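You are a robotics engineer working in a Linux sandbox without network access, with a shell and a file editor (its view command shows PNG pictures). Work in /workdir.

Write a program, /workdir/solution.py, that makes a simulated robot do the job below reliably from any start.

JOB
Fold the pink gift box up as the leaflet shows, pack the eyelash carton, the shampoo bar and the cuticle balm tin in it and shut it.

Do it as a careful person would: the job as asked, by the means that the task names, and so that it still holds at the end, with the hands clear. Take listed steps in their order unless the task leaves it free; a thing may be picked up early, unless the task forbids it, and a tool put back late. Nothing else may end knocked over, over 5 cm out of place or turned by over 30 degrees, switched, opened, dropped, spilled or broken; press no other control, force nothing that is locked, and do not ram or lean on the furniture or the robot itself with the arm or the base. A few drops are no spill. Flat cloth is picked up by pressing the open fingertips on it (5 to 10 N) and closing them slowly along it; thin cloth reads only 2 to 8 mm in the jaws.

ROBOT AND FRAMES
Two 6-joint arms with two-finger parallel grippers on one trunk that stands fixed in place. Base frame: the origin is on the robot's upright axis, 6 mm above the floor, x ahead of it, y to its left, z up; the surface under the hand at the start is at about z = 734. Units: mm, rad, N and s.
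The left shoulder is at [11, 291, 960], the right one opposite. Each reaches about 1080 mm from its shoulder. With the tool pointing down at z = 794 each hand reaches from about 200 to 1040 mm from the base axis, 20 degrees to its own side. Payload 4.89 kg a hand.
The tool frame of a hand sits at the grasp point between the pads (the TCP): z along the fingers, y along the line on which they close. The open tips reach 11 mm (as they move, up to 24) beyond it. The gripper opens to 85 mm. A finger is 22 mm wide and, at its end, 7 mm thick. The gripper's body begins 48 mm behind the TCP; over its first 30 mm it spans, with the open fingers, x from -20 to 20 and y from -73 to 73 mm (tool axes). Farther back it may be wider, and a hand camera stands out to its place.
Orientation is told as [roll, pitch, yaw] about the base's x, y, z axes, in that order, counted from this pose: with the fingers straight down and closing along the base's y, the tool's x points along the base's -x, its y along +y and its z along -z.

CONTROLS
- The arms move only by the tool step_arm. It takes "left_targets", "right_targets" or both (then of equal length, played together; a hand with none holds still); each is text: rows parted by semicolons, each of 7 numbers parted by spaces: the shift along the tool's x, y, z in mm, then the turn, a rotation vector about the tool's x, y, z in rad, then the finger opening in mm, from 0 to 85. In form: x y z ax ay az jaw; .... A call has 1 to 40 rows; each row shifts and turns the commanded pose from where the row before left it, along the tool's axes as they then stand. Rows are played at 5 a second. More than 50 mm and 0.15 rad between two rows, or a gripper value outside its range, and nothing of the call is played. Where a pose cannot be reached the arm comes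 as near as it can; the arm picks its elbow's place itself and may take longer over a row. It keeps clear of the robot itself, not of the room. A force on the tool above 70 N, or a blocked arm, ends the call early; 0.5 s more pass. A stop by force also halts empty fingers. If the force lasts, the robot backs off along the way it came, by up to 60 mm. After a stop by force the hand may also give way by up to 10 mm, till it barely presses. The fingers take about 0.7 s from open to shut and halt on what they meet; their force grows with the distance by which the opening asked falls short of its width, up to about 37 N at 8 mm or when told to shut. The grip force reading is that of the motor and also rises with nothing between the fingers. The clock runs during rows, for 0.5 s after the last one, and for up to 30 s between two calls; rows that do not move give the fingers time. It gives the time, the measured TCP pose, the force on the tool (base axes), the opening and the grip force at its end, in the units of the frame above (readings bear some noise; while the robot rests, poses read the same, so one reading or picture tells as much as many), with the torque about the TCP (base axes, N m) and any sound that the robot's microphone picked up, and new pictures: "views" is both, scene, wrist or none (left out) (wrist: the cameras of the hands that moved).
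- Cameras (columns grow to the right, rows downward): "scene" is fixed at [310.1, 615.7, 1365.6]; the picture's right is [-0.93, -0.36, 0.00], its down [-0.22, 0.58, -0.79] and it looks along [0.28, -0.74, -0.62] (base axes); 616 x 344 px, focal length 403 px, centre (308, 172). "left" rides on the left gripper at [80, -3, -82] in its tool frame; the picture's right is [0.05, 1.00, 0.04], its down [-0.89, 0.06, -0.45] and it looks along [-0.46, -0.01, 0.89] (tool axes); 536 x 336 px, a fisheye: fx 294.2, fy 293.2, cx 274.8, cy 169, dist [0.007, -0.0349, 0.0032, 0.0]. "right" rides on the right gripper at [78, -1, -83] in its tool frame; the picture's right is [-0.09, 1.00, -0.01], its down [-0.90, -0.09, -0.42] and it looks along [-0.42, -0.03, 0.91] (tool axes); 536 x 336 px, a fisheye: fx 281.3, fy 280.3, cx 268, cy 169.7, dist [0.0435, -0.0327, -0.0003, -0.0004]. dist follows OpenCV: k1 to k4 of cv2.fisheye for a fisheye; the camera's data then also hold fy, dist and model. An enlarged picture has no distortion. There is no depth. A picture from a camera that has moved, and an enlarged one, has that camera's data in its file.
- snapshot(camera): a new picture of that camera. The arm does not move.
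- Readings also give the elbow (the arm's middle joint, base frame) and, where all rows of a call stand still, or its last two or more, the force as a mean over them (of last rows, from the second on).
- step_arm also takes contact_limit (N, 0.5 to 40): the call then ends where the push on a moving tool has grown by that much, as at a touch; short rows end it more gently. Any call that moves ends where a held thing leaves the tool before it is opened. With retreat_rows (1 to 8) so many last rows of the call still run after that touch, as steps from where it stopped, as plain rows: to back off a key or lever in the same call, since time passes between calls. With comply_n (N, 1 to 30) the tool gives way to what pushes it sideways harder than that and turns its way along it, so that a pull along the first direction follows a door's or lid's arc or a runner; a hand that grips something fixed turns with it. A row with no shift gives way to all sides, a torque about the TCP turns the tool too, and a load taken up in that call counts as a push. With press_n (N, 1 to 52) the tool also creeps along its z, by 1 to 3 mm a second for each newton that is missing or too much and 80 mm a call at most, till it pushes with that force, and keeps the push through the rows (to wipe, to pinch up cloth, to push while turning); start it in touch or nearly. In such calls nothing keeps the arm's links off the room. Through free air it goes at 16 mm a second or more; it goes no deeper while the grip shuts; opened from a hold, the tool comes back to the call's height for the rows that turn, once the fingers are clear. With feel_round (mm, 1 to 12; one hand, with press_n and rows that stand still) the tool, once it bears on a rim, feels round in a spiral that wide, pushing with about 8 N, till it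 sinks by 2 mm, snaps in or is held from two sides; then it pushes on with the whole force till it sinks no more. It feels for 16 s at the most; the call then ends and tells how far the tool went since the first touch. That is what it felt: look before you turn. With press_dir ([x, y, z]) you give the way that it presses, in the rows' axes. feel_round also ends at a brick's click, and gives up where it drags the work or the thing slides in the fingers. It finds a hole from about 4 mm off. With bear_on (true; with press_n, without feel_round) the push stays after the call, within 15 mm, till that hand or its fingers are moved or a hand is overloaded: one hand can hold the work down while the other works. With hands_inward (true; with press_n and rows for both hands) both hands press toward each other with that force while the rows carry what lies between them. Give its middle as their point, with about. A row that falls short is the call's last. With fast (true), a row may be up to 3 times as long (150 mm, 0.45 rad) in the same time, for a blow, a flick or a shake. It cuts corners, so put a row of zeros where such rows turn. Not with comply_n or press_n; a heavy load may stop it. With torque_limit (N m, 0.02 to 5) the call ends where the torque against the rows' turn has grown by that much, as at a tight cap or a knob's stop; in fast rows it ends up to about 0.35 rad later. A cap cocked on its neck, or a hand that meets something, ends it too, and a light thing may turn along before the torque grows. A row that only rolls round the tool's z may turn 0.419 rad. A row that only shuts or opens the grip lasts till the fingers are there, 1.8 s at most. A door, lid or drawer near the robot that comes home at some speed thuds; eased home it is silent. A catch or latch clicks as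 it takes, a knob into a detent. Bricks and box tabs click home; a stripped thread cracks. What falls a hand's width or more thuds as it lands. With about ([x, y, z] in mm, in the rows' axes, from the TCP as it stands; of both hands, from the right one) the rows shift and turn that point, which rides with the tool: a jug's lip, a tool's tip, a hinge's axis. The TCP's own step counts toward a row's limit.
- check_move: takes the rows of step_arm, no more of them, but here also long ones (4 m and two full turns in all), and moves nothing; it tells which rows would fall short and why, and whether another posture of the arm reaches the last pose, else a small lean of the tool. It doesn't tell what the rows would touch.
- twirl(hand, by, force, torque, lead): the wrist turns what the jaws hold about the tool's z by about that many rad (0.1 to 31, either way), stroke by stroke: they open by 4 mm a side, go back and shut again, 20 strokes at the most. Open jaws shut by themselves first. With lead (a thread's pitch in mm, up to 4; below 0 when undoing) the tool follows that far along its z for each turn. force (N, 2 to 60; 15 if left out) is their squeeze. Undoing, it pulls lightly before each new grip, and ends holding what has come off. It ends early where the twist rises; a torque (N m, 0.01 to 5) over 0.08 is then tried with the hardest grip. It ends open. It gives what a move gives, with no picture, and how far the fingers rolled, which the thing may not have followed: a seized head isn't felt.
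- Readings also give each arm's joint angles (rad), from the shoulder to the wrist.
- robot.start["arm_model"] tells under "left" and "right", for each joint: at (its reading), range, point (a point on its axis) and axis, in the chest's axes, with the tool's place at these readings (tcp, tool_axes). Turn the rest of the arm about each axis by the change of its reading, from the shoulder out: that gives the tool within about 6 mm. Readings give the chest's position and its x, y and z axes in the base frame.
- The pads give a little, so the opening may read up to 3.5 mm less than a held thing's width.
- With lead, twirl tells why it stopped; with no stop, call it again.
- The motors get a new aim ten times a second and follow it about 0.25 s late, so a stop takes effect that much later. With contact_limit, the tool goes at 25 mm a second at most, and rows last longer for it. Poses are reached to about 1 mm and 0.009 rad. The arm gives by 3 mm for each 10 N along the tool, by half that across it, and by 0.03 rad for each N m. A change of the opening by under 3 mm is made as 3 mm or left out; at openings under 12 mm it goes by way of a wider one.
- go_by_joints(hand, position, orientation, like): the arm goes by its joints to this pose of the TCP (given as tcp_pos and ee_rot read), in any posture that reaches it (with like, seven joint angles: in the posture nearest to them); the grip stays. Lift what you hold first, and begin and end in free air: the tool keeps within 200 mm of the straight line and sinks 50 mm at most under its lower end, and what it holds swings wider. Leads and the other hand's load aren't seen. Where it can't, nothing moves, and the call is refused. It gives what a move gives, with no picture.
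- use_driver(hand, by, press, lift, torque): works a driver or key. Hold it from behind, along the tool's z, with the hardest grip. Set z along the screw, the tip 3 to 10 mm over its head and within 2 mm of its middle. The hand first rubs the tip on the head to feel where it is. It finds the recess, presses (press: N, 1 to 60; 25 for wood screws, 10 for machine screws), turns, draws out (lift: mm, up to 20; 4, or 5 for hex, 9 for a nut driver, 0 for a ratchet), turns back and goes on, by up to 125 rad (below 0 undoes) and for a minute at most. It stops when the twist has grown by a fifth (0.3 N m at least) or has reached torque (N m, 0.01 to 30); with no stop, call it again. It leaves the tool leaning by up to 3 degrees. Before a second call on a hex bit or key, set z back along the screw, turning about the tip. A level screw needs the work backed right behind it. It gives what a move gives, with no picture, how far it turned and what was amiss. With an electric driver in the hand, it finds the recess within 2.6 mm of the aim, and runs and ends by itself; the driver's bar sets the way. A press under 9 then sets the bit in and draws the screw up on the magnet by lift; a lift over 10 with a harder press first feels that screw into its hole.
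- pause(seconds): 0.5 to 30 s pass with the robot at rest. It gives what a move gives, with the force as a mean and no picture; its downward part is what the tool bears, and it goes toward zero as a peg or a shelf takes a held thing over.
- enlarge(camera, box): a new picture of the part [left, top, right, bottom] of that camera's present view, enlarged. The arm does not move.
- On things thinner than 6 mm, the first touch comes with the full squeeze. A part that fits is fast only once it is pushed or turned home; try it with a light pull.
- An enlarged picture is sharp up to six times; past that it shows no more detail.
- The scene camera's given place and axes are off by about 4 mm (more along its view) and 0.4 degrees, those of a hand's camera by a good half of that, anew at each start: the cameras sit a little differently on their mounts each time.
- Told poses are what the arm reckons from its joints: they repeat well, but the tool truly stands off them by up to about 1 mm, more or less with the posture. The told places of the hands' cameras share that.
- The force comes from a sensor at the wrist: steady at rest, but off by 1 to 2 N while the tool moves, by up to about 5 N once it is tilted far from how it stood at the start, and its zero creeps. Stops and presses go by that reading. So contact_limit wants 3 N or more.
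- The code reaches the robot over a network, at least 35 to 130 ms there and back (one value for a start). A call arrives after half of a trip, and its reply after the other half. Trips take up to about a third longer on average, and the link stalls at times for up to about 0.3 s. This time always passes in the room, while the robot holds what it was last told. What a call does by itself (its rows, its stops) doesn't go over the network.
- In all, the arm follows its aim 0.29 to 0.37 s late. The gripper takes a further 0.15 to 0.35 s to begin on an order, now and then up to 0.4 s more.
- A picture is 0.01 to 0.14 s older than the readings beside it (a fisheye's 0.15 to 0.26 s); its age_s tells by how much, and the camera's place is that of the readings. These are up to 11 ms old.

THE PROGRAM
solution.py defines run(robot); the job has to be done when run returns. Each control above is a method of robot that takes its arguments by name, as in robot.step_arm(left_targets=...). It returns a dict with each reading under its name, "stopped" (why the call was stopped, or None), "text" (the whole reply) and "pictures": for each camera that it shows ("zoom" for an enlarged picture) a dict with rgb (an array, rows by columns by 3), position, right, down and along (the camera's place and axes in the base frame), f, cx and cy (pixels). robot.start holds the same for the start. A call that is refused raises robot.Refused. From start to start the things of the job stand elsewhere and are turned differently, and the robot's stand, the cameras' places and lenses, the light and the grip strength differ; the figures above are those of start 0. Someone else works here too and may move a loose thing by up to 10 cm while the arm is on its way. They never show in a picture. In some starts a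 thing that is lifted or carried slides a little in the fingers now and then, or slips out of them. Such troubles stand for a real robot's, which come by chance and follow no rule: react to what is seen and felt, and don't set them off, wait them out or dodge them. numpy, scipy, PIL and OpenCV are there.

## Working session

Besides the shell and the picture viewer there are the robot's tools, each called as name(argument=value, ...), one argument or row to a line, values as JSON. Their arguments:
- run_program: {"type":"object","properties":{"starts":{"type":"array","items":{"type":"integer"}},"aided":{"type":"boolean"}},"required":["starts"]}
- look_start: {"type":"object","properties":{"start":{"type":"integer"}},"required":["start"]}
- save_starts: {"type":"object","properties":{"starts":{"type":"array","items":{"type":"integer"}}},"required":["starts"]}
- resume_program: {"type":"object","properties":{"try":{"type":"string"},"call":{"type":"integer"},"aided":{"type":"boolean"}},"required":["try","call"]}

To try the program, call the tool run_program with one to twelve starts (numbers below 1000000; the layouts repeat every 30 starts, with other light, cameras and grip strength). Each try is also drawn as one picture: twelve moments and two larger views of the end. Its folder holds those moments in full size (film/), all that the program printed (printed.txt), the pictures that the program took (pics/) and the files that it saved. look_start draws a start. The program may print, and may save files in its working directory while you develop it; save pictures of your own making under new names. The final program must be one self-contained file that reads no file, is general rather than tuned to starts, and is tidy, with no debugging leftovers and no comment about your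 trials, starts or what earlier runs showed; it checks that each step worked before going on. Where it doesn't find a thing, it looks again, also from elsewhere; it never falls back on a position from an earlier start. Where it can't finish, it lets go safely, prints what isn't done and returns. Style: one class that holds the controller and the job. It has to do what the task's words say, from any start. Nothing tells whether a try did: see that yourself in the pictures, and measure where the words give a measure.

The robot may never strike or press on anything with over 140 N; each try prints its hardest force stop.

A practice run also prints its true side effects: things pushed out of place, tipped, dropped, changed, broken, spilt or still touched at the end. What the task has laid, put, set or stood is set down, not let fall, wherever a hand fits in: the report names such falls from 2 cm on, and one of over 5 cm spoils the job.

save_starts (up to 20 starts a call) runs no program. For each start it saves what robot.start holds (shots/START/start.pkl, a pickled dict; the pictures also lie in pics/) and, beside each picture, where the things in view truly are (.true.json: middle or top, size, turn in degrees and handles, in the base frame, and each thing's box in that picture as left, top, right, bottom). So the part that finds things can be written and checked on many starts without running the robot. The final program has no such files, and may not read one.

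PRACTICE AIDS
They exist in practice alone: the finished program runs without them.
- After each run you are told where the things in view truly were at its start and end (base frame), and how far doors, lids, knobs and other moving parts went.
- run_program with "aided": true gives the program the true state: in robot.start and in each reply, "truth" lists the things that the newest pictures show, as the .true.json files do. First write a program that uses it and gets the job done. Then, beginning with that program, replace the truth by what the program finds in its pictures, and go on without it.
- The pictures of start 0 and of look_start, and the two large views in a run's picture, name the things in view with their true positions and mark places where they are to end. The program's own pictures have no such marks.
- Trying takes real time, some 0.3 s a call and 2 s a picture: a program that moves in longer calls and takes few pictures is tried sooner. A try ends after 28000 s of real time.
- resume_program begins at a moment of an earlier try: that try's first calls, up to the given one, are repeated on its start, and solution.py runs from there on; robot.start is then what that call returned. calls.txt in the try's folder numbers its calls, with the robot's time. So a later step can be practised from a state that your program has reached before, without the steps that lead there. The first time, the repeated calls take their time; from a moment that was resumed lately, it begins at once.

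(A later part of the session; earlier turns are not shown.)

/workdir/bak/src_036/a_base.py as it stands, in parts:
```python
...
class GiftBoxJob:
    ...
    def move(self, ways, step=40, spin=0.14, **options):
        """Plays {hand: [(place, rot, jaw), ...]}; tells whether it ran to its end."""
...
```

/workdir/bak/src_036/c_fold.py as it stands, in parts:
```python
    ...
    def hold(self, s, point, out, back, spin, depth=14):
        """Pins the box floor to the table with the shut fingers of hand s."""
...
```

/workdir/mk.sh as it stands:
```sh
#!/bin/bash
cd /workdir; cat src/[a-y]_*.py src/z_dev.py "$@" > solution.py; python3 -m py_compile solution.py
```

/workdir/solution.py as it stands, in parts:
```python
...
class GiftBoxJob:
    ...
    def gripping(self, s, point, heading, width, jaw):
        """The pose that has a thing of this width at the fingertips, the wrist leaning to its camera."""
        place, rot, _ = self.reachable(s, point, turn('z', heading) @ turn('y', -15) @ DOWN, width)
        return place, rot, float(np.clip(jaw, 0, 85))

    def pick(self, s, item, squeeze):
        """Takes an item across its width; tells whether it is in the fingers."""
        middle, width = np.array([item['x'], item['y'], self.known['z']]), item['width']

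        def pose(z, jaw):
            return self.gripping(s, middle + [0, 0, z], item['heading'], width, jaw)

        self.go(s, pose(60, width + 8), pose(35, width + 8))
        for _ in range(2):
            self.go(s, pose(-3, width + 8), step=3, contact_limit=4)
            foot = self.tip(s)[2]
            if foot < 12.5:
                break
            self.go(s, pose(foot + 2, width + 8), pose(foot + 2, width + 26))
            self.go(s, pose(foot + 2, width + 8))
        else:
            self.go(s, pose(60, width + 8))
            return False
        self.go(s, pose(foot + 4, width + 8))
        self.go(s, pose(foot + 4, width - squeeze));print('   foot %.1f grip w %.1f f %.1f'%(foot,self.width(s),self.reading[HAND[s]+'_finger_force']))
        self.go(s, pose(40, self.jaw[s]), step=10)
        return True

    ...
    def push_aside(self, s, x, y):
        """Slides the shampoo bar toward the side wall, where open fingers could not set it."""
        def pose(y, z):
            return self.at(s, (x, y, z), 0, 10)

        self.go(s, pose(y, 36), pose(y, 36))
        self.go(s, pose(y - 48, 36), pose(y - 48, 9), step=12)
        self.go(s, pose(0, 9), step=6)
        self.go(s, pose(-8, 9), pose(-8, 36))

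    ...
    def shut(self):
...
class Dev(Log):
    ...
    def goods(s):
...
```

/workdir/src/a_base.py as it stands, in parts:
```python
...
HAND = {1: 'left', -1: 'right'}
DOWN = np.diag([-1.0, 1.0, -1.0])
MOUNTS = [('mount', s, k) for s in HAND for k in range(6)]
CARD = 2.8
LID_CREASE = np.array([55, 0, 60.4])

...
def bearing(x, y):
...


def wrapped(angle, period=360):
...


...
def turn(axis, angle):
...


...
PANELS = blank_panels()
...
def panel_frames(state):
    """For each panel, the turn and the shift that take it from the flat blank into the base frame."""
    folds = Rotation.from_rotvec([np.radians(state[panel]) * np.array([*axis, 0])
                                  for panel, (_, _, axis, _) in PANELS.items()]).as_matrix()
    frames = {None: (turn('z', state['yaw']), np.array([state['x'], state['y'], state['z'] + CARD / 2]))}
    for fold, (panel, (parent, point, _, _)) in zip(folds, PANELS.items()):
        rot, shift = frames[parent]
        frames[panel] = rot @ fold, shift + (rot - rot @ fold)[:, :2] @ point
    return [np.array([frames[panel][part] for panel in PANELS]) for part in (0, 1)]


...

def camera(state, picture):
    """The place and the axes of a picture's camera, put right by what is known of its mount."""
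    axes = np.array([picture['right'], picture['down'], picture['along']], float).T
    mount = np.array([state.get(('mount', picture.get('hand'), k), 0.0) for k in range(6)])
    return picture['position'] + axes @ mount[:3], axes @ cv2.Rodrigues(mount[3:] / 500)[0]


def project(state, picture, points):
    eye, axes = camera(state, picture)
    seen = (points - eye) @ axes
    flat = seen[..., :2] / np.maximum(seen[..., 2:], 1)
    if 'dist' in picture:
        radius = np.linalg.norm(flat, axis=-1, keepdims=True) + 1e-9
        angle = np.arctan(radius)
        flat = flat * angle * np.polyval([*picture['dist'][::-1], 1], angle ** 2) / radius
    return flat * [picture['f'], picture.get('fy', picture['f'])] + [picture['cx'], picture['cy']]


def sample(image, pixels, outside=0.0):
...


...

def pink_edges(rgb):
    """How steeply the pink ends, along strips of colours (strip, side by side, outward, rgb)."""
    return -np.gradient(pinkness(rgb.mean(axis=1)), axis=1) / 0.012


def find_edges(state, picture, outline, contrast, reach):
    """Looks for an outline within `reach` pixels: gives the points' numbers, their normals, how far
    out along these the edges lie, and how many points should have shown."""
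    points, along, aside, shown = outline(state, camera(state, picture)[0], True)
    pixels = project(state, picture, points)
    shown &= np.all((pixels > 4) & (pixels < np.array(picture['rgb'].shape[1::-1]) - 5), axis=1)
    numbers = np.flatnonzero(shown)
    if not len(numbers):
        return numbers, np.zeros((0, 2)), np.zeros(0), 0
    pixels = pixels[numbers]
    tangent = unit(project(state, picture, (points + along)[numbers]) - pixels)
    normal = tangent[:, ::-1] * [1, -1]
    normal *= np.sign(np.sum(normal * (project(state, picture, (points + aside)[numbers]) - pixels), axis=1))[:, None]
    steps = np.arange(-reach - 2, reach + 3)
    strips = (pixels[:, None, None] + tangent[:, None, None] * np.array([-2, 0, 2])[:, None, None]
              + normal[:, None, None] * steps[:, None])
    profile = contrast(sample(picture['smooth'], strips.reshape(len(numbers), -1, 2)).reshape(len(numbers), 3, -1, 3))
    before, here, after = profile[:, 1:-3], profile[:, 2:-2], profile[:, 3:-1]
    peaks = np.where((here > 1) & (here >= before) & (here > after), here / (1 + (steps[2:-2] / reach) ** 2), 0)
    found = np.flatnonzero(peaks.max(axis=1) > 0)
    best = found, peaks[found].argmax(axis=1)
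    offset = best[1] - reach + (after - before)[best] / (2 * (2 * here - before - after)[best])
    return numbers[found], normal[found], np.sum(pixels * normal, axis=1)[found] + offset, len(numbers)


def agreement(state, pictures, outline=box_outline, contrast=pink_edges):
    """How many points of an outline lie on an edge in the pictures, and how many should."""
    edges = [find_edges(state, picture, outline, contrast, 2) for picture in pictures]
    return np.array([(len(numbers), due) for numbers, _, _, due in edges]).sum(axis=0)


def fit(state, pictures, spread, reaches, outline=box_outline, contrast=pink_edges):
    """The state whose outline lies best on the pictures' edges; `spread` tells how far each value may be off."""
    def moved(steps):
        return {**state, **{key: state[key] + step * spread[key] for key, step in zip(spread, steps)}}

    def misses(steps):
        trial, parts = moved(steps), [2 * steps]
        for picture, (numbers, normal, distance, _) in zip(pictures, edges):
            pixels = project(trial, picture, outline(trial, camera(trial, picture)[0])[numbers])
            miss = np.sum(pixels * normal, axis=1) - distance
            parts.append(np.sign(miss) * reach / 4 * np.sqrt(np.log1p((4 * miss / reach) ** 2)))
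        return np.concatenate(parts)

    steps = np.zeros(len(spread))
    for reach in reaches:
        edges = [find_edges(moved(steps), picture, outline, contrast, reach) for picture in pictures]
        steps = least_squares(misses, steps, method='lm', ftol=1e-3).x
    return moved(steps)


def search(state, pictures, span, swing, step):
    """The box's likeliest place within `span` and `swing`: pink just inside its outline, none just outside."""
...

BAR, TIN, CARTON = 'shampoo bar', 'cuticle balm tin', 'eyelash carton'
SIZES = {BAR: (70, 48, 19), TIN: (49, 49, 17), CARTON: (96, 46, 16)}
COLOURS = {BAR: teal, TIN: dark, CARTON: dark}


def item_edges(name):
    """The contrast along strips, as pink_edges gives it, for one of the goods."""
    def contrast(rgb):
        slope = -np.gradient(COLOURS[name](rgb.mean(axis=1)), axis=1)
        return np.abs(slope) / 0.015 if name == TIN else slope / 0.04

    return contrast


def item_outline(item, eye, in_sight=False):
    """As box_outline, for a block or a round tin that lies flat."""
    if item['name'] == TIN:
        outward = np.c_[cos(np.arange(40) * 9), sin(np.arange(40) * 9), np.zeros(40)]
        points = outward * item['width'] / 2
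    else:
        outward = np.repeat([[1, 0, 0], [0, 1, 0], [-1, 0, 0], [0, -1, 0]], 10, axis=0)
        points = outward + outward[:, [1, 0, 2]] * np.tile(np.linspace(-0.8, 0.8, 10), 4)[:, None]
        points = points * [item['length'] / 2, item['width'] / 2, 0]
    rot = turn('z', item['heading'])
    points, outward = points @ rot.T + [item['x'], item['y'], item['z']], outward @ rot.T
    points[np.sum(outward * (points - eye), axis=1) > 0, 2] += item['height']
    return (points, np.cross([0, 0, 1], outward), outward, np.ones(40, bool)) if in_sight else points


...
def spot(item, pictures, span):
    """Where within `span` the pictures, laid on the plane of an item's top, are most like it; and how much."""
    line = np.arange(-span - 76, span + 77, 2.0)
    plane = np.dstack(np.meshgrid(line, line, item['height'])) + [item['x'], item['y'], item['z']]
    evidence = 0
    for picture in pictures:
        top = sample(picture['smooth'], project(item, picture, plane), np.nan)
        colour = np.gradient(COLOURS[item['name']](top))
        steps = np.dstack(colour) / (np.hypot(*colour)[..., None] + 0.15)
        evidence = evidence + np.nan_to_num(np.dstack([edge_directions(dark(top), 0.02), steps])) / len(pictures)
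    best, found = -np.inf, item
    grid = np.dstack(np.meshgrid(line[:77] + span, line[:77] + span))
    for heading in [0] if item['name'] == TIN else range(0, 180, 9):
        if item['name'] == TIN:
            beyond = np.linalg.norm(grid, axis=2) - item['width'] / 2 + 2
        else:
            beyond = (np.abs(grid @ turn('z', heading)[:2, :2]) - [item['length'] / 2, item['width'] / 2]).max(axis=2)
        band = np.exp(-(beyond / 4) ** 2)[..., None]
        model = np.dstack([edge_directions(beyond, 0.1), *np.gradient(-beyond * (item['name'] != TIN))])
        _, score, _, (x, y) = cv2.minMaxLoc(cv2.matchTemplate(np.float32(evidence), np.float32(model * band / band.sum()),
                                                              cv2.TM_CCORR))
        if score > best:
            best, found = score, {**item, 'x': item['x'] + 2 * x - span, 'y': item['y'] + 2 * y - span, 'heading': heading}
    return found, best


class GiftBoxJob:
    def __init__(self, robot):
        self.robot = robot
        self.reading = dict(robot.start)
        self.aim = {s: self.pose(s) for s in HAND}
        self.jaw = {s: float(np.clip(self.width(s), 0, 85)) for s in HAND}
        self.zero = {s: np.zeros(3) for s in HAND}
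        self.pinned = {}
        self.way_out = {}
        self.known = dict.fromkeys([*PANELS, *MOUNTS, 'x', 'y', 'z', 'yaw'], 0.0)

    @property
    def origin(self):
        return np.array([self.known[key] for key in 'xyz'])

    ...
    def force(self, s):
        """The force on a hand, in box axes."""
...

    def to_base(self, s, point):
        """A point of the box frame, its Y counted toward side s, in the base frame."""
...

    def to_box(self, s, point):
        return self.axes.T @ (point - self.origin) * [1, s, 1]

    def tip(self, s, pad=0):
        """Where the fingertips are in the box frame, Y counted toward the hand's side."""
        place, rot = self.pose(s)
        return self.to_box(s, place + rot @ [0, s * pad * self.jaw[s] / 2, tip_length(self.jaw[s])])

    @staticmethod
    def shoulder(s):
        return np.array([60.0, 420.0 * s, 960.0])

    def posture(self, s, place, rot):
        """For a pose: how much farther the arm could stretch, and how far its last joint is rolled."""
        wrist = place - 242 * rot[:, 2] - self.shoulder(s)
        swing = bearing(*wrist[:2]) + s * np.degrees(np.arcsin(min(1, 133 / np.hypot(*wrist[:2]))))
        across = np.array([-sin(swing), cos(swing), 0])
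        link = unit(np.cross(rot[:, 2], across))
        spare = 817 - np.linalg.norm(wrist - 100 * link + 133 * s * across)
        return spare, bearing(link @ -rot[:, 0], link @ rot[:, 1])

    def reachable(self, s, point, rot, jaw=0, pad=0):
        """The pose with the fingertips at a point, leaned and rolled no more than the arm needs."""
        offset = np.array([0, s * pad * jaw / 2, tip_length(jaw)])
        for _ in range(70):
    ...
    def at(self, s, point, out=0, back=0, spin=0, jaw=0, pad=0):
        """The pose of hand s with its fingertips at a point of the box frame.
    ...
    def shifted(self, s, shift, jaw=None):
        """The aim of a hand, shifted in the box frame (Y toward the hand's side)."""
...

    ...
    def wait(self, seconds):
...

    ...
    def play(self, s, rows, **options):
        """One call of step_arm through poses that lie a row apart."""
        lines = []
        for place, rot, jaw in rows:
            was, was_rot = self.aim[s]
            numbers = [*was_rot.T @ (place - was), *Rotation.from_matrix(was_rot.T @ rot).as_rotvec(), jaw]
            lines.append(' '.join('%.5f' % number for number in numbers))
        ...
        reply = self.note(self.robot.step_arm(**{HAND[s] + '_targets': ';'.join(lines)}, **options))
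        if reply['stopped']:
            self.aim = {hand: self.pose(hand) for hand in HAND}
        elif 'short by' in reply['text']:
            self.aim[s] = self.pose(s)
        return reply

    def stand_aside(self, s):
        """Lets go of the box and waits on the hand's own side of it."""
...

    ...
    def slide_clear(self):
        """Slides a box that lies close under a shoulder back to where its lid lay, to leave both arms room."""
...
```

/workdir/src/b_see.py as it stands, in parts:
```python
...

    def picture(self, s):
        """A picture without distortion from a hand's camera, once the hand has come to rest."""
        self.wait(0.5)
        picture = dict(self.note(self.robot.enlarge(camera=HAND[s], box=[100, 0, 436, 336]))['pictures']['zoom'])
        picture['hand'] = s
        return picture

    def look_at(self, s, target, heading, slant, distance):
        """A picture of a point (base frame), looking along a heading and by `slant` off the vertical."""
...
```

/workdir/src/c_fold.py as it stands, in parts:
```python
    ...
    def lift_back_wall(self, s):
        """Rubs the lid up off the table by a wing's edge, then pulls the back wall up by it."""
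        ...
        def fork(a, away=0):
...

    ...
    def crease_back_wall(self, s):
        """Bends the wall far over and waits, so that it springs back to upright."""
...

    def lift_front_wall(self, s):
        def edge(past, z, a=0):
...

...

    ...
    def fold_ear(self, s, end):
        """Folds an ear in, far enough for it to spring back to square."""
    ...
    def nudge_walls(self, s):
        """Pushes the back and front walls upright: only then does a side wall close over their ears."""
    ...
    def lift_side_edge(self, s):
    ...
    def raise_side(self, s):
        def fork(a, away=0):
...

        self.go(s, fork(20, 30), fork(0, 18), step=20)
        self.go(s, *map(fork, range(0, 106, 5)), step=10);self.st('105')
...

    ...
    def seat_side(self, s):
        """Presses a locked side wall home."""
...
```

```bash
cd /workdir && cp -r src bak/src_046 && python3 - <<'E'
import re
for f in ('a_base','c_fold','d_lid','e_pack'):
    s=open(f'src/{f}.py').read()
    s=re.sub(r';self\.st\(.*','',s);s=re.sub(r';print\(.*','',s);s=re.sub(r"\n *print\('lean'.*",'',s)
    open(f'src/{f}.py','w').write(s)
s=open('src/a_base.py').read()
s=s.replace('''BAR, TIN, CARTON = 'shampoo bar', 'cuticle balm tin', 'eyelash carton'
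SIZES = {BAR: (70, 48, 19), TIN: (49, 49, 17), CARTON: (96, 46, 16)}
COLOURS = {BAR: teal, TIN: dark, CARTON: dark}


def item_edges(name):
    """The contrast along strips, as pink_edges gives it, for one of the goods."""
    def contrast(rgb):
        slope = -np.gradient(COLOURS[name](rgb.mean(axis=1)), axis=1)
        return np.abs(slope) / 0.015 if name == TIN else slope / 0.04

    return contrast
''','''BAR = dict(name='shampoo bar', length=70, width=48, height=19, bevel=1.2, colour=teal, likeness=0.75, squeeze=8)
TIN = dict(name='cuticle balm tin', length=49, width=49, height=17, bevel=1.4, colour=None, likeness=0.4, squeeze=8)
CARTON = dict(name='eyelash carton', length=96, width=46, height=16, bevel=0.6, colour=dark, likeness=0.75, squeeze=3.3)


def item_edges(item, rgb):
    """As pink_edges, for one of the goods."""
    slope = -np.gradient((item['colour'] or dark)(rgb.mean(axis=1)), axis=1)
    return slope / 0.04 if item['colour'] else np.abs(slope) / 0.015
''')
s=s.replace('''def pink_edges(rgb):''','''def pink_edges(_, rgb):''')
s=s.replace("if item['name'] == TIN:\n        outward","if item['round']:\n        outward")
s=s.replace("points, outward = points @ rot.T + [item['x'], item['y'], item['z']], outward @ rot.T","points, outward = (points - item['bevel'] * outward) @ rot.T + place_of(item), outward @ rot.T")
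s=s.replace("item['height'])) + [item['x'], item['y'], item['z']]","item['height'])) + place_of(item)")
s=s.replace("colour = np.gradient(COLOURS[item['name']](top))","colour = np.gradient(item['colour'](top) if item['colour'] else np.zeros(top.shape[:2]))")
s=s.replace("[0] if item['name'] == TIN else","[0] if item['round'] else").replace("if item['name'] == TIN:","if item['round']:").replace("np.gradient(-beyond * (item['name'] != TIN))","np.gradient(-beyond)")
s=s.replace("name='shampoo bar', ","name='shampoo bar', round=False, ").replace("name='cuticle balm tin', ","name='cuticle balm tin', round=True, ").replace("name='eyelash carton', ","name='eyelash carton', round=False, ")
s=s.replace(", colour=teal",",\n           colour=teal").replace(", colour=None",",\n           colour=None").replace(", colour=dark",",\n              colour=dark")
# outline and contrast ride in the state
s=s.replace("def find_edges(state, picture, outline, contrast, reach)","def find_edges(state, picture, reach)")
s=s.replace("points, along, aside, shown = outline(state,","points, along, aside, shown = state['outline'](state,")
s=s.replace("    profile = contrast(sample(picture['smooth'], strips.reshape(len(numbers), -1, 2)).reshape(len(numbers), 3, -1, 3))","    colours = sample(picture['smooth'], strips.reshape(len(numbers), -1, 2))\n    profile = state['contrast'](state, colours.reshape(len(numbers), 3, -1, 3))")
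s=s.replace(", outline=box_outline, contrast=pink_edges","").replace("picture, outline, contrast, ","picture, ").replace("picture, outline(trial,","picture, state['outline'](trial,")
s=s.replace('''def camera(state, picture):''','''def place_of(state):
    return np.array([state['x'], state['y'], state['z']])


def camera(state, picture):''')
s=s.replace("np.array([state['x'], state['y'], state['z'] + CARD / 2]))}","place_of(state) + [0, 0, CARD / 2])}")
s=s.replace("return np.array([self.known[key] for key in 'xyz'])","return place_of(self.known)")
s=s.replace('''def fit(state, pictures''','''def is_seen(state, pictures, share=0.5):
    hits, due = agreement(state, pictures)
    return hits > max(share * due, 20)


def fit(state, pictures''')
s=s.replace("        self.known = dict.fromkeys([*PANELS, *MOUNTS, 'x', 'y', 'z', 'yaw'], 0.0)\n","""        self.known = dict.fromkeys([*PANELS, *MOUNTS, 'x', 'y', 'z', 'yaw'], 0.0)
        self.known.update(outline=box_outline, contrast=pink_edges)
        self.overview = []
        self.hints = []
""")
s=s.replace('''class GiftBoxJob:
''','''class GiftBoxJob:
''')
s=s.replace("CARD = 2.8\n","BACK, FRONT = ('wall', 1), ('wall', -1)\nTABLE_HEIGHT = 734\nCARD = 2.8\n")
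s=s.replace('''        if reply['stopped']:
            self.aim = {hand''','''        if reply['stopped']:
            self.stopped_at = self.pose(s)[0]
            self.aim = {hand''')
open('src/a_base.py','w').write(s)

s=open('src/b_see.py').read()
s=s.replace('''    def picture(self, s):
        """A picture without distortion from a hand's camera, once the hand has come to rest."""
        self.wait(0.5)
        picture = dict(self.note(self.robot.enlarge(camera=HAND[s], box=[100, 0, 436, 336]))['pictures']['zoom'])
        picture['hand'] = s
        return picture
''','''    @staticmethod
    def smoothed(picture, s=None):
        return {**picture, 'hand': s, 'smooth': cv2.GaussianBlur(np.float32(picture['rgb']), (0, 0), 1)}

    def picture(self, s):
        """A picture without distortion from a hand's camera, once the hand has come to rest."""
        self.wait(0.5)
        return self.smoothed(self.note(self.robot.enlarge(camera=HAND[s], box=[100, 0, 436, 336]))['pictures']['zoom'], s)
''')
s+='''
    def find_blank(self):
        """Finds the flat blank, and by its outline how the hands' cameras sit on their mounts."""
        spread = {'x': 20, 'y': 20, 'z': 15, 'yaw': 5}
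        pictures = [self.smoothed(picture) for picture in self.robot.start['pictures'].values()]
        for ahead in (None, 500, 700):
            if ahead:
                pictures = [self.look_at(s, np.array([ahead, 240 * s, TABLE_HEIGHT]), 0, 30, 550) for s in HAND]
                pictures.append(self.smoothed(self.robot.snapshot(camera='scene')['pictures']['scene']))
            state = search({**self.known, 'x': 600, 'y': 0, 'z': TABLE_HEIGHT}, pictures, 575, 180, 25)
            state = fit(search(state, pictures, 30, 12, 10), pictures, spread, (10, 6))
            if not is_seen(state, pictures, 0.3):
                continue
            self.known, close = state, []
            for s in HAND:
                target = self.to_base(s, (50, 0, 0))
                heading = bearing(*(target - self.shoulder(s))[:2])
                close += [self.look_at(s, target, heading - s * azimuth, slant, 400)
                          for azimuth, slant in ((-30, 40), (30, 20), (90, 40))]
                self.stand_aside(s)
            state = fit(fit(state, close, spread, (14, 7)), close, {**spread, **dict.fromkeys(MOUNTS, 2.5)}, (7, 4, 3))
            if all(is_seen(state, [picture], 0.4) for picture in close):
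                self.known, self.overview = state, pictures + close
                return
        raise RuntimeError('the flat box was not found')

    def inspect(self, s, *steps):
        """Sees where the box is and how far some steps, each {panel: the angle it should bring}, have come."""
        def merit(trial):
            hits, due = agreement(trial, pictures)
            return hits - 0.4 * due

        for azimuths, span in (((0, 50), 0), ((70, 20), 120), ((0, 40, 80), 200)):
            pictures = self.look_at_box(s, azimuths)
            state = {**self.known, **{panel: angle for step in steps for panel, angle in step.items()}}
            if span:
                state = search(state, pictures, span, 45, 10)
            for step in steps or [{}]:
                spread = {'x': 6, 'y': 6, 'yaw': 3, BACK: 3, FRONT: 3, 'lid': 6, **dict.fromkeys(step, 15)}
                trials = [fit({**state, **{panel: angle + short * (self.known[panel] - angle)
                                           for panel, angle in step.items()}}, pictures, spread, (14, 8, 4))
                          for short in np.linspace(0, 1, 5 if step else 1)]
                state = max(trials, key=lambda trial: merit(trial) + 8 * (trial is trials[0]))
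            if is_seen(state, pictures):
                self.known = state
                return
        raise RuntimeError('the box was lost from sight')

    def item_at(self, kind, place):
        """One of the goods at its usual size, standing on a place."""
        return {**{key: self.known[key] for key in MOUNTS}, 'heading': 0, **kind, **dict(zip('xyz', place)),
                'outline': item_outline, 'contrast': item_edges}

    def grip_heading(self, s, item):
        """Of the headings along an item, the one that suits the arm best."""
        easiest = bearing(*(place_of(item) - self.shoulder(s))[:2])
        return easiest if item['round'] else easiest + wrapped(item['heading'] - easiest, 180)

    def find_item(self, s, kind):
        """Looks for one of the goods where it is likely to be, then all over the hand's side of the table."""
        spread = {'x': 5, 'y': 5, 'z': 3, 'heading': 8, 'length': 5, 'width': 3, 'height': 1.5}
        glimpse = spot(self.item_at(kind, self.to_base(s, (0, 0, 6))), self.overview, 600)[0]
        all_over = [self.to_base(s, (x, y, 6)) for y in (280, 480) for x in (0, -200, 200)]
        for x, y, _ in [*self.hints[::-1][:2], place_of(glimpse), *all_over]:
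            target = np.array([x, y, self.known['z'] + 6])
            heading = bearing(*(target - self.shoulder(s))[:2])
            pictures = [self.look_at(s, target, heading + azimuth, 35, 330) for azimuth in (55, -55)]
            item, likeness = spot(self.item_at(kind, target), pictures, 220)
            if likeness < 0.75 * kind['likeness']:
                continue
            if np.linalg.norm(place_of(item) - target) > 100:
                pictures = [self.look_at(s, place_of(item), heading + azimuth, 35, 330) for azimuth in (-55, 55)]
            pictures.append(self.look_at(s, place_of(item) + [0, 0, 9], self.grip_heading(s, item), 25, 230))
            item = fit(item, pictures, spread, (10, 6, 3))
            if is_seen(item, pictures, 0.7) and spot(item, pictures, 4)[1] > kind['likeness']:
                self.hints.append(place_of(item))
                return item
        raise RuntimeError(f"the {kind['name']} was not found")
'''
open('src/b_see.py','w').write(s)
E
cat > src/f_job.py <<'E'

    # ---- the job ----

    def nearer_hand(self, x, y):
        return min(HAND, key=lambda s: np.linalg.norm(self.to_base(s, (x, y, 0)) - self.shoulder(s)))

    def swap(self, s, hold, *where):
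        """Hand s takes over the holding, and the other hand sees whether the box is still where it was."""
        for _ in range(3):
            if s in self.pinned:
                return
            self.stand_aside(s)
            self.stand_aside(-s)
            hold(s, *where)
            held = self.tip(s)
            self.inspect(-s)
            if np.linalg.norm(self.tip(s) - held) > 10:
                self.pinned.clear()
        if s not in self.pinned:
            raise RuntimeError('the box could not be held down')

    def fold(self, s, move, expected, least):
        """Makes a move till the panels that it folds are seen to stand at `least` degrees, all told."""
        for _ in range(3):
            move(s)
            self.inspect(s, expected)
            if sum(self.known[panel] for panel, angle in expected.items() if angle > 0) >= least:
                return
        raise RuntimeError('the card did not stay folded')

    def fold_end_walls(self):
        s = self.nearer_hand(210, 130)
        if np.linalg.norm(self.to_base(-s, (-190, 170, 200)) - self.shoulder(s)) < 300:
            s = -s
        self.swap(-s, self.hold_floor, -35, 60, 30, 35, -15)
        self.fold(s, self.raise_back_wall, {BACK: 82, 'lid': 10, ('ear', 1, 1): -12, ('ear', -1, 1): -12}, 78)
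        self.slide_clear()
        s = self.nearer_hand(-150, 0)
        self.pinned.clear()
        self.swap(-s, self.hold_floor, 25, 0, 38, 5, 0, 36)
        self.fold(s, self.lift_front_wall, {FRONT: 20}, 10)
        self.fold(s, self.crease_front_wall, {FRONT: 87, ('ear', 1, -1): -18, ('ear', -1, -1): -18}, 75)

    def fold_ears(self):
        first = self.nearer_hand(-150, 0)
        for s in (first, -first):
            self.swap(-s, self.hold_floor)
            ears = [('ear', s, 1), ('ear', s, -1)]
            for _ in range(3):
                for _, _, end in ears:
                    self.fold_ear(s, end)
                self.inspect(s, *({ear: 88} for ear in ears))
                ears = [ear for ear in ears if self.known[ear] < 65]
                if not ears:
                    break
            else:
                raise RuntimeError('an ear did not stay folded')

    def fold_side_walls(self):
        first = self.nearer_hand(210, 130)
        for s in (first, -first):
            outer, top, inner = ('outer', s), ('top', s), ('inner', s)
            self.swap(-s, self.hold_floor)
            if s == first:
                self.nudge_walls(s)
            self.fold(s, self.raise_side, {outer: 44, inner: 15}, 42)
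            self.fold(s, self.crease_side, {outer: 45, top: 52, inner: 27}, 90)
            for _ in range(3):
                if self.lock_side(s):
                    self.seat_side(s)
                    self.inspect(s, dict.fromkeys([outer, top, inner], 90))
                    if self.known[outer] > 80:
                        break
                self.stand_aside(s)
                self.inspect(s, {outer: 50, top: 60, inner: 50})
                self.nudge_walls(s)
            else:
                raise RuntimeError('a side wall did not lock')
            self.known.update(dict.fromkeys([outer, top, inner, ('ear', s, 1), ('ear', s, -1)], 90))

    def fold_lid_flaps(self):
        last = self.nearer_hand(210, 130)
        self.pinned.clear()
        for s in (-last, last):
            self.swap(-s, self.hold_rim)
            self.fold(s, self.fold_wing, {('wing', s): 93}, 82)
        s = self.nearer_hand(80, 0)
        self.swap(-s, self.hold_rim)
        self.fold(s, self.crease_tuck, {'lid': -26, 'tuck': 55}, 40)

    def pack_goods(self):
        self.swap(1, self.hold_rim)
        self.pack(-1, BAR, 15, 0, CARD)
        self.pack(-1, TIN, -25, -38, CARD)
        self.pack(-1, CARTON, 0, -90, CARD + BAR['height'])

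    def shut_box(self):
        s = self.nearer_hand(80, 0)
        self.swap(-s, self.hold_rim)
        self.fold(s, self.shut_lid, {'lid': 90, 'tuck': 90}, 165)
        self.stand_aside(-s)

    def run(self):
        steps = {'finding the box': self.find_blank,
                 'folding up the back and front walls': self.fold_end_walls,
                 'folding the ears in': self.fold_ears,
                 'locking the side walls': self.fold_side_walls,
                 "folding the lid's wings and tuck flap": self.fold_lid_flaps,
                 'packing the goods': self.pack_goods,
                 'shutting the box': self.shut_box}
        for number, step in enumerate(steps.values()):
            try:
                step()
            except (RuntimeError, self.robot.Refused) as reason:
                print(f'Stopped: {reason}. Not done: {"; ".join(list(steps)[number:])}.')
                break
        else:
            print('The box is folded, packed and shut.')
        for s in sorted(HAND, key=lambda hand: hand in self.pinned):
            self.stand_aside(s)
E
cat > src/e_pack.py <<'E'

    # ---- packing ----

    def gripping(self, s, point, heading, width, jaw):
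        """The pose that has a thing of this width at the fingertips, the wrist leaning to its camera."""
        place, rot, _ = self.reachable(s, point, turn('z', heading) @ turn('y', -15) @ DOWN, width)
        return place, rot, float(np.clip(jaw, 0, 85))

    def grips(self, s):
        return self.reading[HAND[s] + '_finger_force'] > 3 and self.width(s) > 30

    def pick(self, s, item):
        """Takes an item across its width; tells whether it is in the fingers."""
        width = item['width']

        def pose(z, jaw):
            point = np.array([item['x'], item['y'], self.known['z'] + z])
            return self.gripping(s, point, self.grip_heading(s, item), width, jaw)

        self.go(s, pose(60, 85))
        if not is_seen(fit(item, pictures := [self.picture(s)], {'x': 1, 'y': 1}, (6, 3)), pictures, 0.5):
            return False
        self.go(s, pose(50, width + 8), pose(35, width + 8), step=8)
        for _ in range(2):
            self.go(s, pose(-3, width + 8), step=3, contact_limit=4)
            foot = self.tip(s)[2]
            if foot < 12.5:
                break
            self.go(s, pose(foot + 2, width + 8), pose(foot + 2, width + 26))
            self.go(s, pose(foot + 2, width + 8))
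        else:
            self.go(s, pose(60, width + 8))
            return False
        self.go(s, pose(foot + 4, width + 8))
        for more in (0, 3):
            self.go(s, pose(foot + 4, width - item['squeeze'] - more))
            if self.grips(s):
                break
        self.go(s, pose(40, self.jaw[s]), step=10)
        return self.grips(s)

    def put(self, s, y, spin, support):
        """Carries the held item past the rim at (0, y) and sets it down; gives where, or None if it was lost."""
        width, jaw = self.width(s), self.jaw[s]

        def pose(*point):
            return self.gripping(s, self.to_base(s, point), self.known['yaw'] + s * spin, width, jaw)

        slope = self.to_box(s, self.origin + pose(0, y, support)[1][:, 2])
        x, y, z = np.array([0, y, 60]) + slope * (support + 6 - 60) / slope[2]
        self.stopped_at = self.pose(s)[0]
        self.go(s, self.shifted(s, (0, max(0, 210 - self.tip(s)[1]), 0)), pose(-10, 210, 40), pose(-10, 180, 80),
                pose(-20, 130, 80), pose(-20, y, 80), pose(0, y, 72), step=25)
        if not self.grips(s):
            self.hints.append(self.stopped_at)
            return None
        self.go(s, pose(x, y, z - 5), step=4, contact_limit=5)
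        self.go(s, self.shifted(s, (0, 0, 0), width + 6))
        self.go(s, self.shifted(s, -slope * 30), step=10)
        return x, y

    def push_aside(self, s, x, y):
        """Slides the shampoo bar toward the side wall, where open fingers could not set it."""
        def pose(y, z):
            return self.at(s, (x, y, z), 0, 10)

        self.go(s, pose(y, 36), pose(y, 36))
        self.go(s, pose(y - 48, 36), pose(y - 48, 9), step=12)
        self.go(s, pose(0, 9), step=6)
        self.go(s, pose(-8, 9), pose(-8, 36))

    def lies_in_box(self, s, item, support):
        """Looks down into the box for an item."""
        middle = self.to_base(s, (0, 0, support))
        pictures = [self.look_at(s, middle, self.known['yaw'] - s * azimuth, slant, 330)
                    for azimuth, slant in ((25, 20), (70, 15))]
        found, likeness = spot(self.item_at(item, middle), pictures, 60)
        self.last = found, likeness
        return likeness > 0.75 * item['likeness'] and np.all(np.abs(self.to_box(s, place_of(found))[:2]) < (35, 70))

    def pack(self, s, kind, y, spin, support):
        for _ in range(4):
            self.stand_aside(s)
            item = self.find_item(s, kind)
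            if not self.pick(s, item):
                continue
            place = self.put(s, y, spin, support)
            if place and kind is BAR:
                self.push_aside(s, *place)
            self.go(s, self.shifted(s, (-10, 0, 50)), self.shifted(s, (-40, 0, 70)), self.shifted(s, (-50, 40, 130)))
            if self.lies_in_box(s, item, support):
                self.inspect(s)
                return
        raise RuntimeError(f"the {kind['name']} did not get into the box")
E
python3 - <<'E'
s=open('/workdir/src/c_fold.py').read()
s=s.replace('''    def lift_front_wall(self, s):''','''    def raise_back_wall(self, s):
        if self.known[BACK] < 50:
            self.lift_back_wall(s)
        self.crease_back_wall(s)

    def lift_front_wall(self, s):''')
s=s.replace('''        self.go(s, fork(20, 30), fork(0, 18), step=20)''','''        if self.known['outer', s] + self.known['inner', s] < 10:
            self.lift_side_edge(s)
        self.go(s, fork(20, 30), fork(0, 18), step=20)''')
open('/workdir/src/c_fold.py','w').write(s)
E
cat > src/z_dev.py <<'E'


import pickle
np.set_printoptions(suppress=True,precision=1,linewidth=220)
I=lambda v:'('+','.join('%d'%round(x) for x in v)+')'
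KEY={'fw':('wall',-1),'bw':('wall',1),'l':'lid','tf':'tuck'}
for _c,_s in(('l',1),('r',-1)):
    KEY.update({_c+'fe':('ear',_s,-1),_c+'be':('ear',_s,1),_c+'ow':('outer',_s),_c+'wt':('top',_s),_c+'iw':('inner',_s),_c+'lw':('wing',_s)})
AB={v:k for k,v in KEY.items()}
_spot=spot
def spot(item,pictures,span):
    r=_spot(item,pictures,span);print('spot%d=%.2f'%(span,r[1]),end=' ');return r
class Log(GiftBoxJob):
    """prints truth beside the estimates and saves the pictures; changes nothing"""
    trace=False
    def __init__(s,robot):
        s.T={};s.n=0;s.fresh=set();s.old={};s.tag='blank';super().__init__(robot);s.n=-1;s.note(robot.start)
    def note(s,r):
        s.n+=1
        if r.get('truth'): s.fresh=set()
        for t in r.get('truth') or []:
            n=t['name'].replace('pink gift box ','')
            if 'now' in t: n=''.join(w[0] for w in n.split())
            s.T[n]=t;s.fresh.add(n)
        if s.n and 'left_tcp_pos' in r:
            odd=[l[:130] for l in r['text'].split('\n') if (':' not in l[:28] or 'sound' in l) and 'allow a turn' not in l and 'picture' not in l and 'as much as was asked' not in l and l.strip()]
            if odd: print('\n  ![%d]'%s.n,re.sub(r'out of reach, approached.*?: row \d+ |the arm would |the readings.*|the commanded.*',r'',odd[0]))
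        return super().note(r)
    def picture(s,h):
        p=super().picture(h)
        pickle.dump(dict(p,smooth=None,rgb=cv2.imencode('.png',p['rgb'])[1],truth=dict(s.T),fresh=s.fresh,known={k:v for k,v in s.known.items() if not callable(v)},tag=s.tag),open('v%03d.pkl'%s.n,'wb'))
        return p
    def changes(s):
        new={n:t['now'] for n,t in sorted(s.T.items()) if 'now' in t and abs(t['now']-s.old.get(n,0))>2.5};s.old.update(new)
        return new
    def st(s,tag=''):
        for c in ['scene']+[HAND[h] for h in HAND if h not in s.pinned][:1]: s.note(s.robot.snapshot(camera=c))
        d=s.to_box(1,np.array(s.T['pink gift box']['centre']))[:2]
        print('<%s %s%s>'%(tag,' '.join('%s=%.0f'%q for q in s.changes().items()),(' box'+I(d) if abs(d).max()>3 else '')))
    def go(s,h,*a,**k):
        r=super().go(h,*a,**k)
        if s.trace: s.st('%d tip%s F%s w%.0f'%(s.n,I(s.tip(h)),I(s.force(h)),s.width(h)))
        return r
    def report(s,keys=()):
        ch=s.changes();b=s.T.get('pink gift box');k=s.known
        e=[k['x']-b['centre'][0],k['y']-b['centre'][1],wrapped(k['yaw']-b['yaw']-90)] if b else [0]
        names=[AB[a] for a in keys if s.known[a]>0 or a=='lid']
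        print('[%d]'%s.n,('ERR'+I(e)+' ')*(np.abs(e).max()>2).item()+' '.join(['%s=%.0f/%.0f'%(n,k[KEY[n]],s.T.get(n,{}).get('now',np.nan)) for n in names]+['%s/%.0f'%q for q in ch.items() if q[0] not in names]),end='\n' if keys else ' ')
        pickle.dump({a:{k:v for k,v in getattr(s,a).items() if not callable(v)} for a in('known','aim','jaw','pinned','way_out')}|{'hints':s.hints},open('k%03d.pkl'%s.n,'wb'))
    def find_blank(s):
        super().find_blank();s.report();print('z %.1f'%(s.known['z']+1.4-s.T['pink gift box']['centre'][2]) if s.T else '')
    def inspect(s,h,*steps):
        s.tag={k:v for st in steps for k,v in st.items()};super().inspect(h,*steps);s.report(s.tag)
    def look_at_box(s,h,az=(0,50)):
        if az!=(0,50): print('RELOOK',end=' ')
        return super().look_at_box(h,az)
    def lock_side(s,h):
        r=super().lock_side(h);print('' if r else 'NOLOCK ',end='');return r
    def find_item(s,h,kind):
        s.tag=kind['name'];print('\n'+s.tag[:7],end=' ');it=super().find_item(h,kind);t=s.T.get(s.tag)
        if t: print('[%d] err'%s.n,np.array([it['x']-t['centre'][0],it['y']-t['centre'][1],wrapped(it['heading']-t['yaw'],180)*(not it['round']),it['width']-t['size'][1]]),end=' ')
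        return it
    def pick(s,h,item):
        r=super().pick(h,item);print('pick %s w%.1f f%.1f'%(r or 'FAILED',s.width(h)-item['width'],s.reading[HAND[h]+'_finger_force']),end=' ');return r
    def lies_in_box(s,h,item,support):
        s.tag='in '+item['name'];r=super().lies_in_box(h,item,support);t=s.T.get(item['name'])
        print('in' if r else 'NOTIN',I(s.to_box(1,place_of(s.last[0]))[:2]),t and (I(s.to_box(1,np.array(t['centre']))),int(wrapped(t['yaw']-s.known['yaw'],180)),t['tilt']),end=' ');return r
    def resume(s,blob):
        for a,v in pickle.loads(blob).items():
            if a=='hints': s.hints=v
            else: getattr(s,a).update(v)
        s.overview=[s.smoothed(s.note(s.robot.snapshot(camera='scene'))['pictures']['scene'])];s.changes()
E
cat > t_full.py <<'E'
def run(robot):
    Log(robot).run()
E
./mk.sh t_full.py; cat reach.py | head -70
```

```text
"""offline: play the whole job on a fake robot for each layout; report the auto-lean per stage and rows out of reach"""
import numpy as np,sys,io,contextlib,pickle,inspect
from tr import truth
import solution as S
from scipy.spatial.transform import Rotation
SKIP={'go','play','at','reachable','shifted','pose','edge','fork','push','inner','front','both','on_lid','gripping','<genexpr>','<lambda>','<listcomp>','feel_table','bear_on_edge','press','look_at','stage','carry'}
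def stage():
    f=sys._getframe(1)
    while f.f_code.co_name in SKIP: f=f.f_back
    return f.f_code.co_name
def spheres(h,p,R,jaw):
    base=np.array([60,420.*h,960]);w=p-242*R[:,2]-base;sw=S.bearing(*w[:2])+h*np.degrees(np.arcsin(min(1,133/np.hypot(*w[:2]))))
    u=np.array([S.cos(sw),S.sin(sw),0]);n=np.array([-u[1],u[0],0]);link=S.unit(np.cross(R[:,2],n));w2=w-100*link;w1=w2+127*h*n
    d=np.hypot(w1@u,w1[2]);el=np.arctan2(w1[2],w1@u)+np.arccos(np.clip((425**2+d*d-392**2)/(850*d),-1,1));e=425*(np.cos(el)*u+[0,0,np.sin(el)]);m=-h*n;t=p-base
    caps=[(138*m,e+138*m,55),(e+140*m,e,58),(e,w1,40),(w1,w2,42),(w2-20*link,w,42),(w-20*R[:,2],t-100*R[:,2],42),(t+R@[0,55,-70],t+R@[0,-55,-70],20),(t+R@[80,0,-100],t+R@[-40,0,-100],20)]
    caps+=[(t+R@[0,k*50,-60],t+R@[0,k*(jaw/2+5),10],12) for k in(1,-1)]
    return np.vstack([np.c_[np.linspace(a,b,int(np.linalg.norm(a-b)/25)+2)+base,np.full((int(np.linalg.norm(a-b)/25)+2,2),[r,i])] for i,(a,b,r) in enumerate(caps)])
NM='up elb fore w1 w2 w3 kn cam f f'.split()
def gap(A,B):
    D=np.linalg.norm(A[:,None,:3]-B[None,:,:3],axis=2)-A[:,None,3]-B[None,:,3]+500*((A[:,None,4]>4)&(B[None,:,4]>4));i,j=np.unravel_index(D.argmin(),D.shape)
    return D[i,j],NM[int(A[i,4])]+'/'+NM[int(B[j,4])]
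class Fake(S.Dev):
    quiet=True
    def __init__(s,i):
        class R: start=pickle.load(open(f'shots/{i}/start.pkl','rb'))
        R.start['truth']=list(truth(i).values());super().__init__(R);s.tilt={};s.short={};s.rows=0;s.gap={}
    def reachable(s,h,p,rot,*a):
        r=super().reachable(h,p,rot,*a);k=stage()+S.HAND[h][0].upper();s.tilt[k]=max(s.tilt.get(k,0),np.degrees(Rotation.from_matrix(rot.T@r[1]).magnitude()));return r
    def play(s,h,rows,**k):
        other=spheres(-h,*s.aim[-h],s.jaw[-h]);k=stage()+S.HAND[h][0].upper()
        for p,R,j in rows:
            s.gap[k]=min(s.gap.get(k,(999,'')),gap(spheres(h,p,R,j),other))
            sp,ro=s.posture(h,p,R);s.rows+=1
            if sp<2 or abs(ro)>174: s.short[stage()+S.HAND[h][0].upper()]=(int(sp),int(ro))
        s.aim[h]=rows[-1][:2];s.jaw[h]=rows[-1][2];return dict(stopped=None,text='')
    def wait(s,t):pass
    def picture(s,h):pass
    def pose(s,h):return s.aim[h] if hasattr(s,'aim') else super().pose(h)
    def force(s,h):return np.zeros(3)
    def inspect(s,h,e):
        s.look_at_box(h)
if __name__=='__main__':
    for i in range(20):
        f=Fake(i)
        if i==0: print([(np.round(f.posture(h,*f.aim[h])[1]),np.degrees(f.reading[S.HAND[h]+'_joint angles'][6]).round()) for h in(1,-1)],f.posture(1,f.aim[1][0],f.aim[1][1]@S.turn('z',10))[1])
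        with contextlib.redirect_stdout(io.StringIO()): f.find_blank();f.fold_up();f.pack();f.shut()
        print(i,S.HAND[f.lead][0],f.rows,' '.join('%s:%d'%q for q in f.tilt.items() if q[1]>3),f.short or '','| GAP',' '.join('%s:%d(%s)'%(k,*v) for k,v in f.gap.items() if v[0]<(55 if 'up' in v[1] or 'elb' in v[1] else 25)))
```

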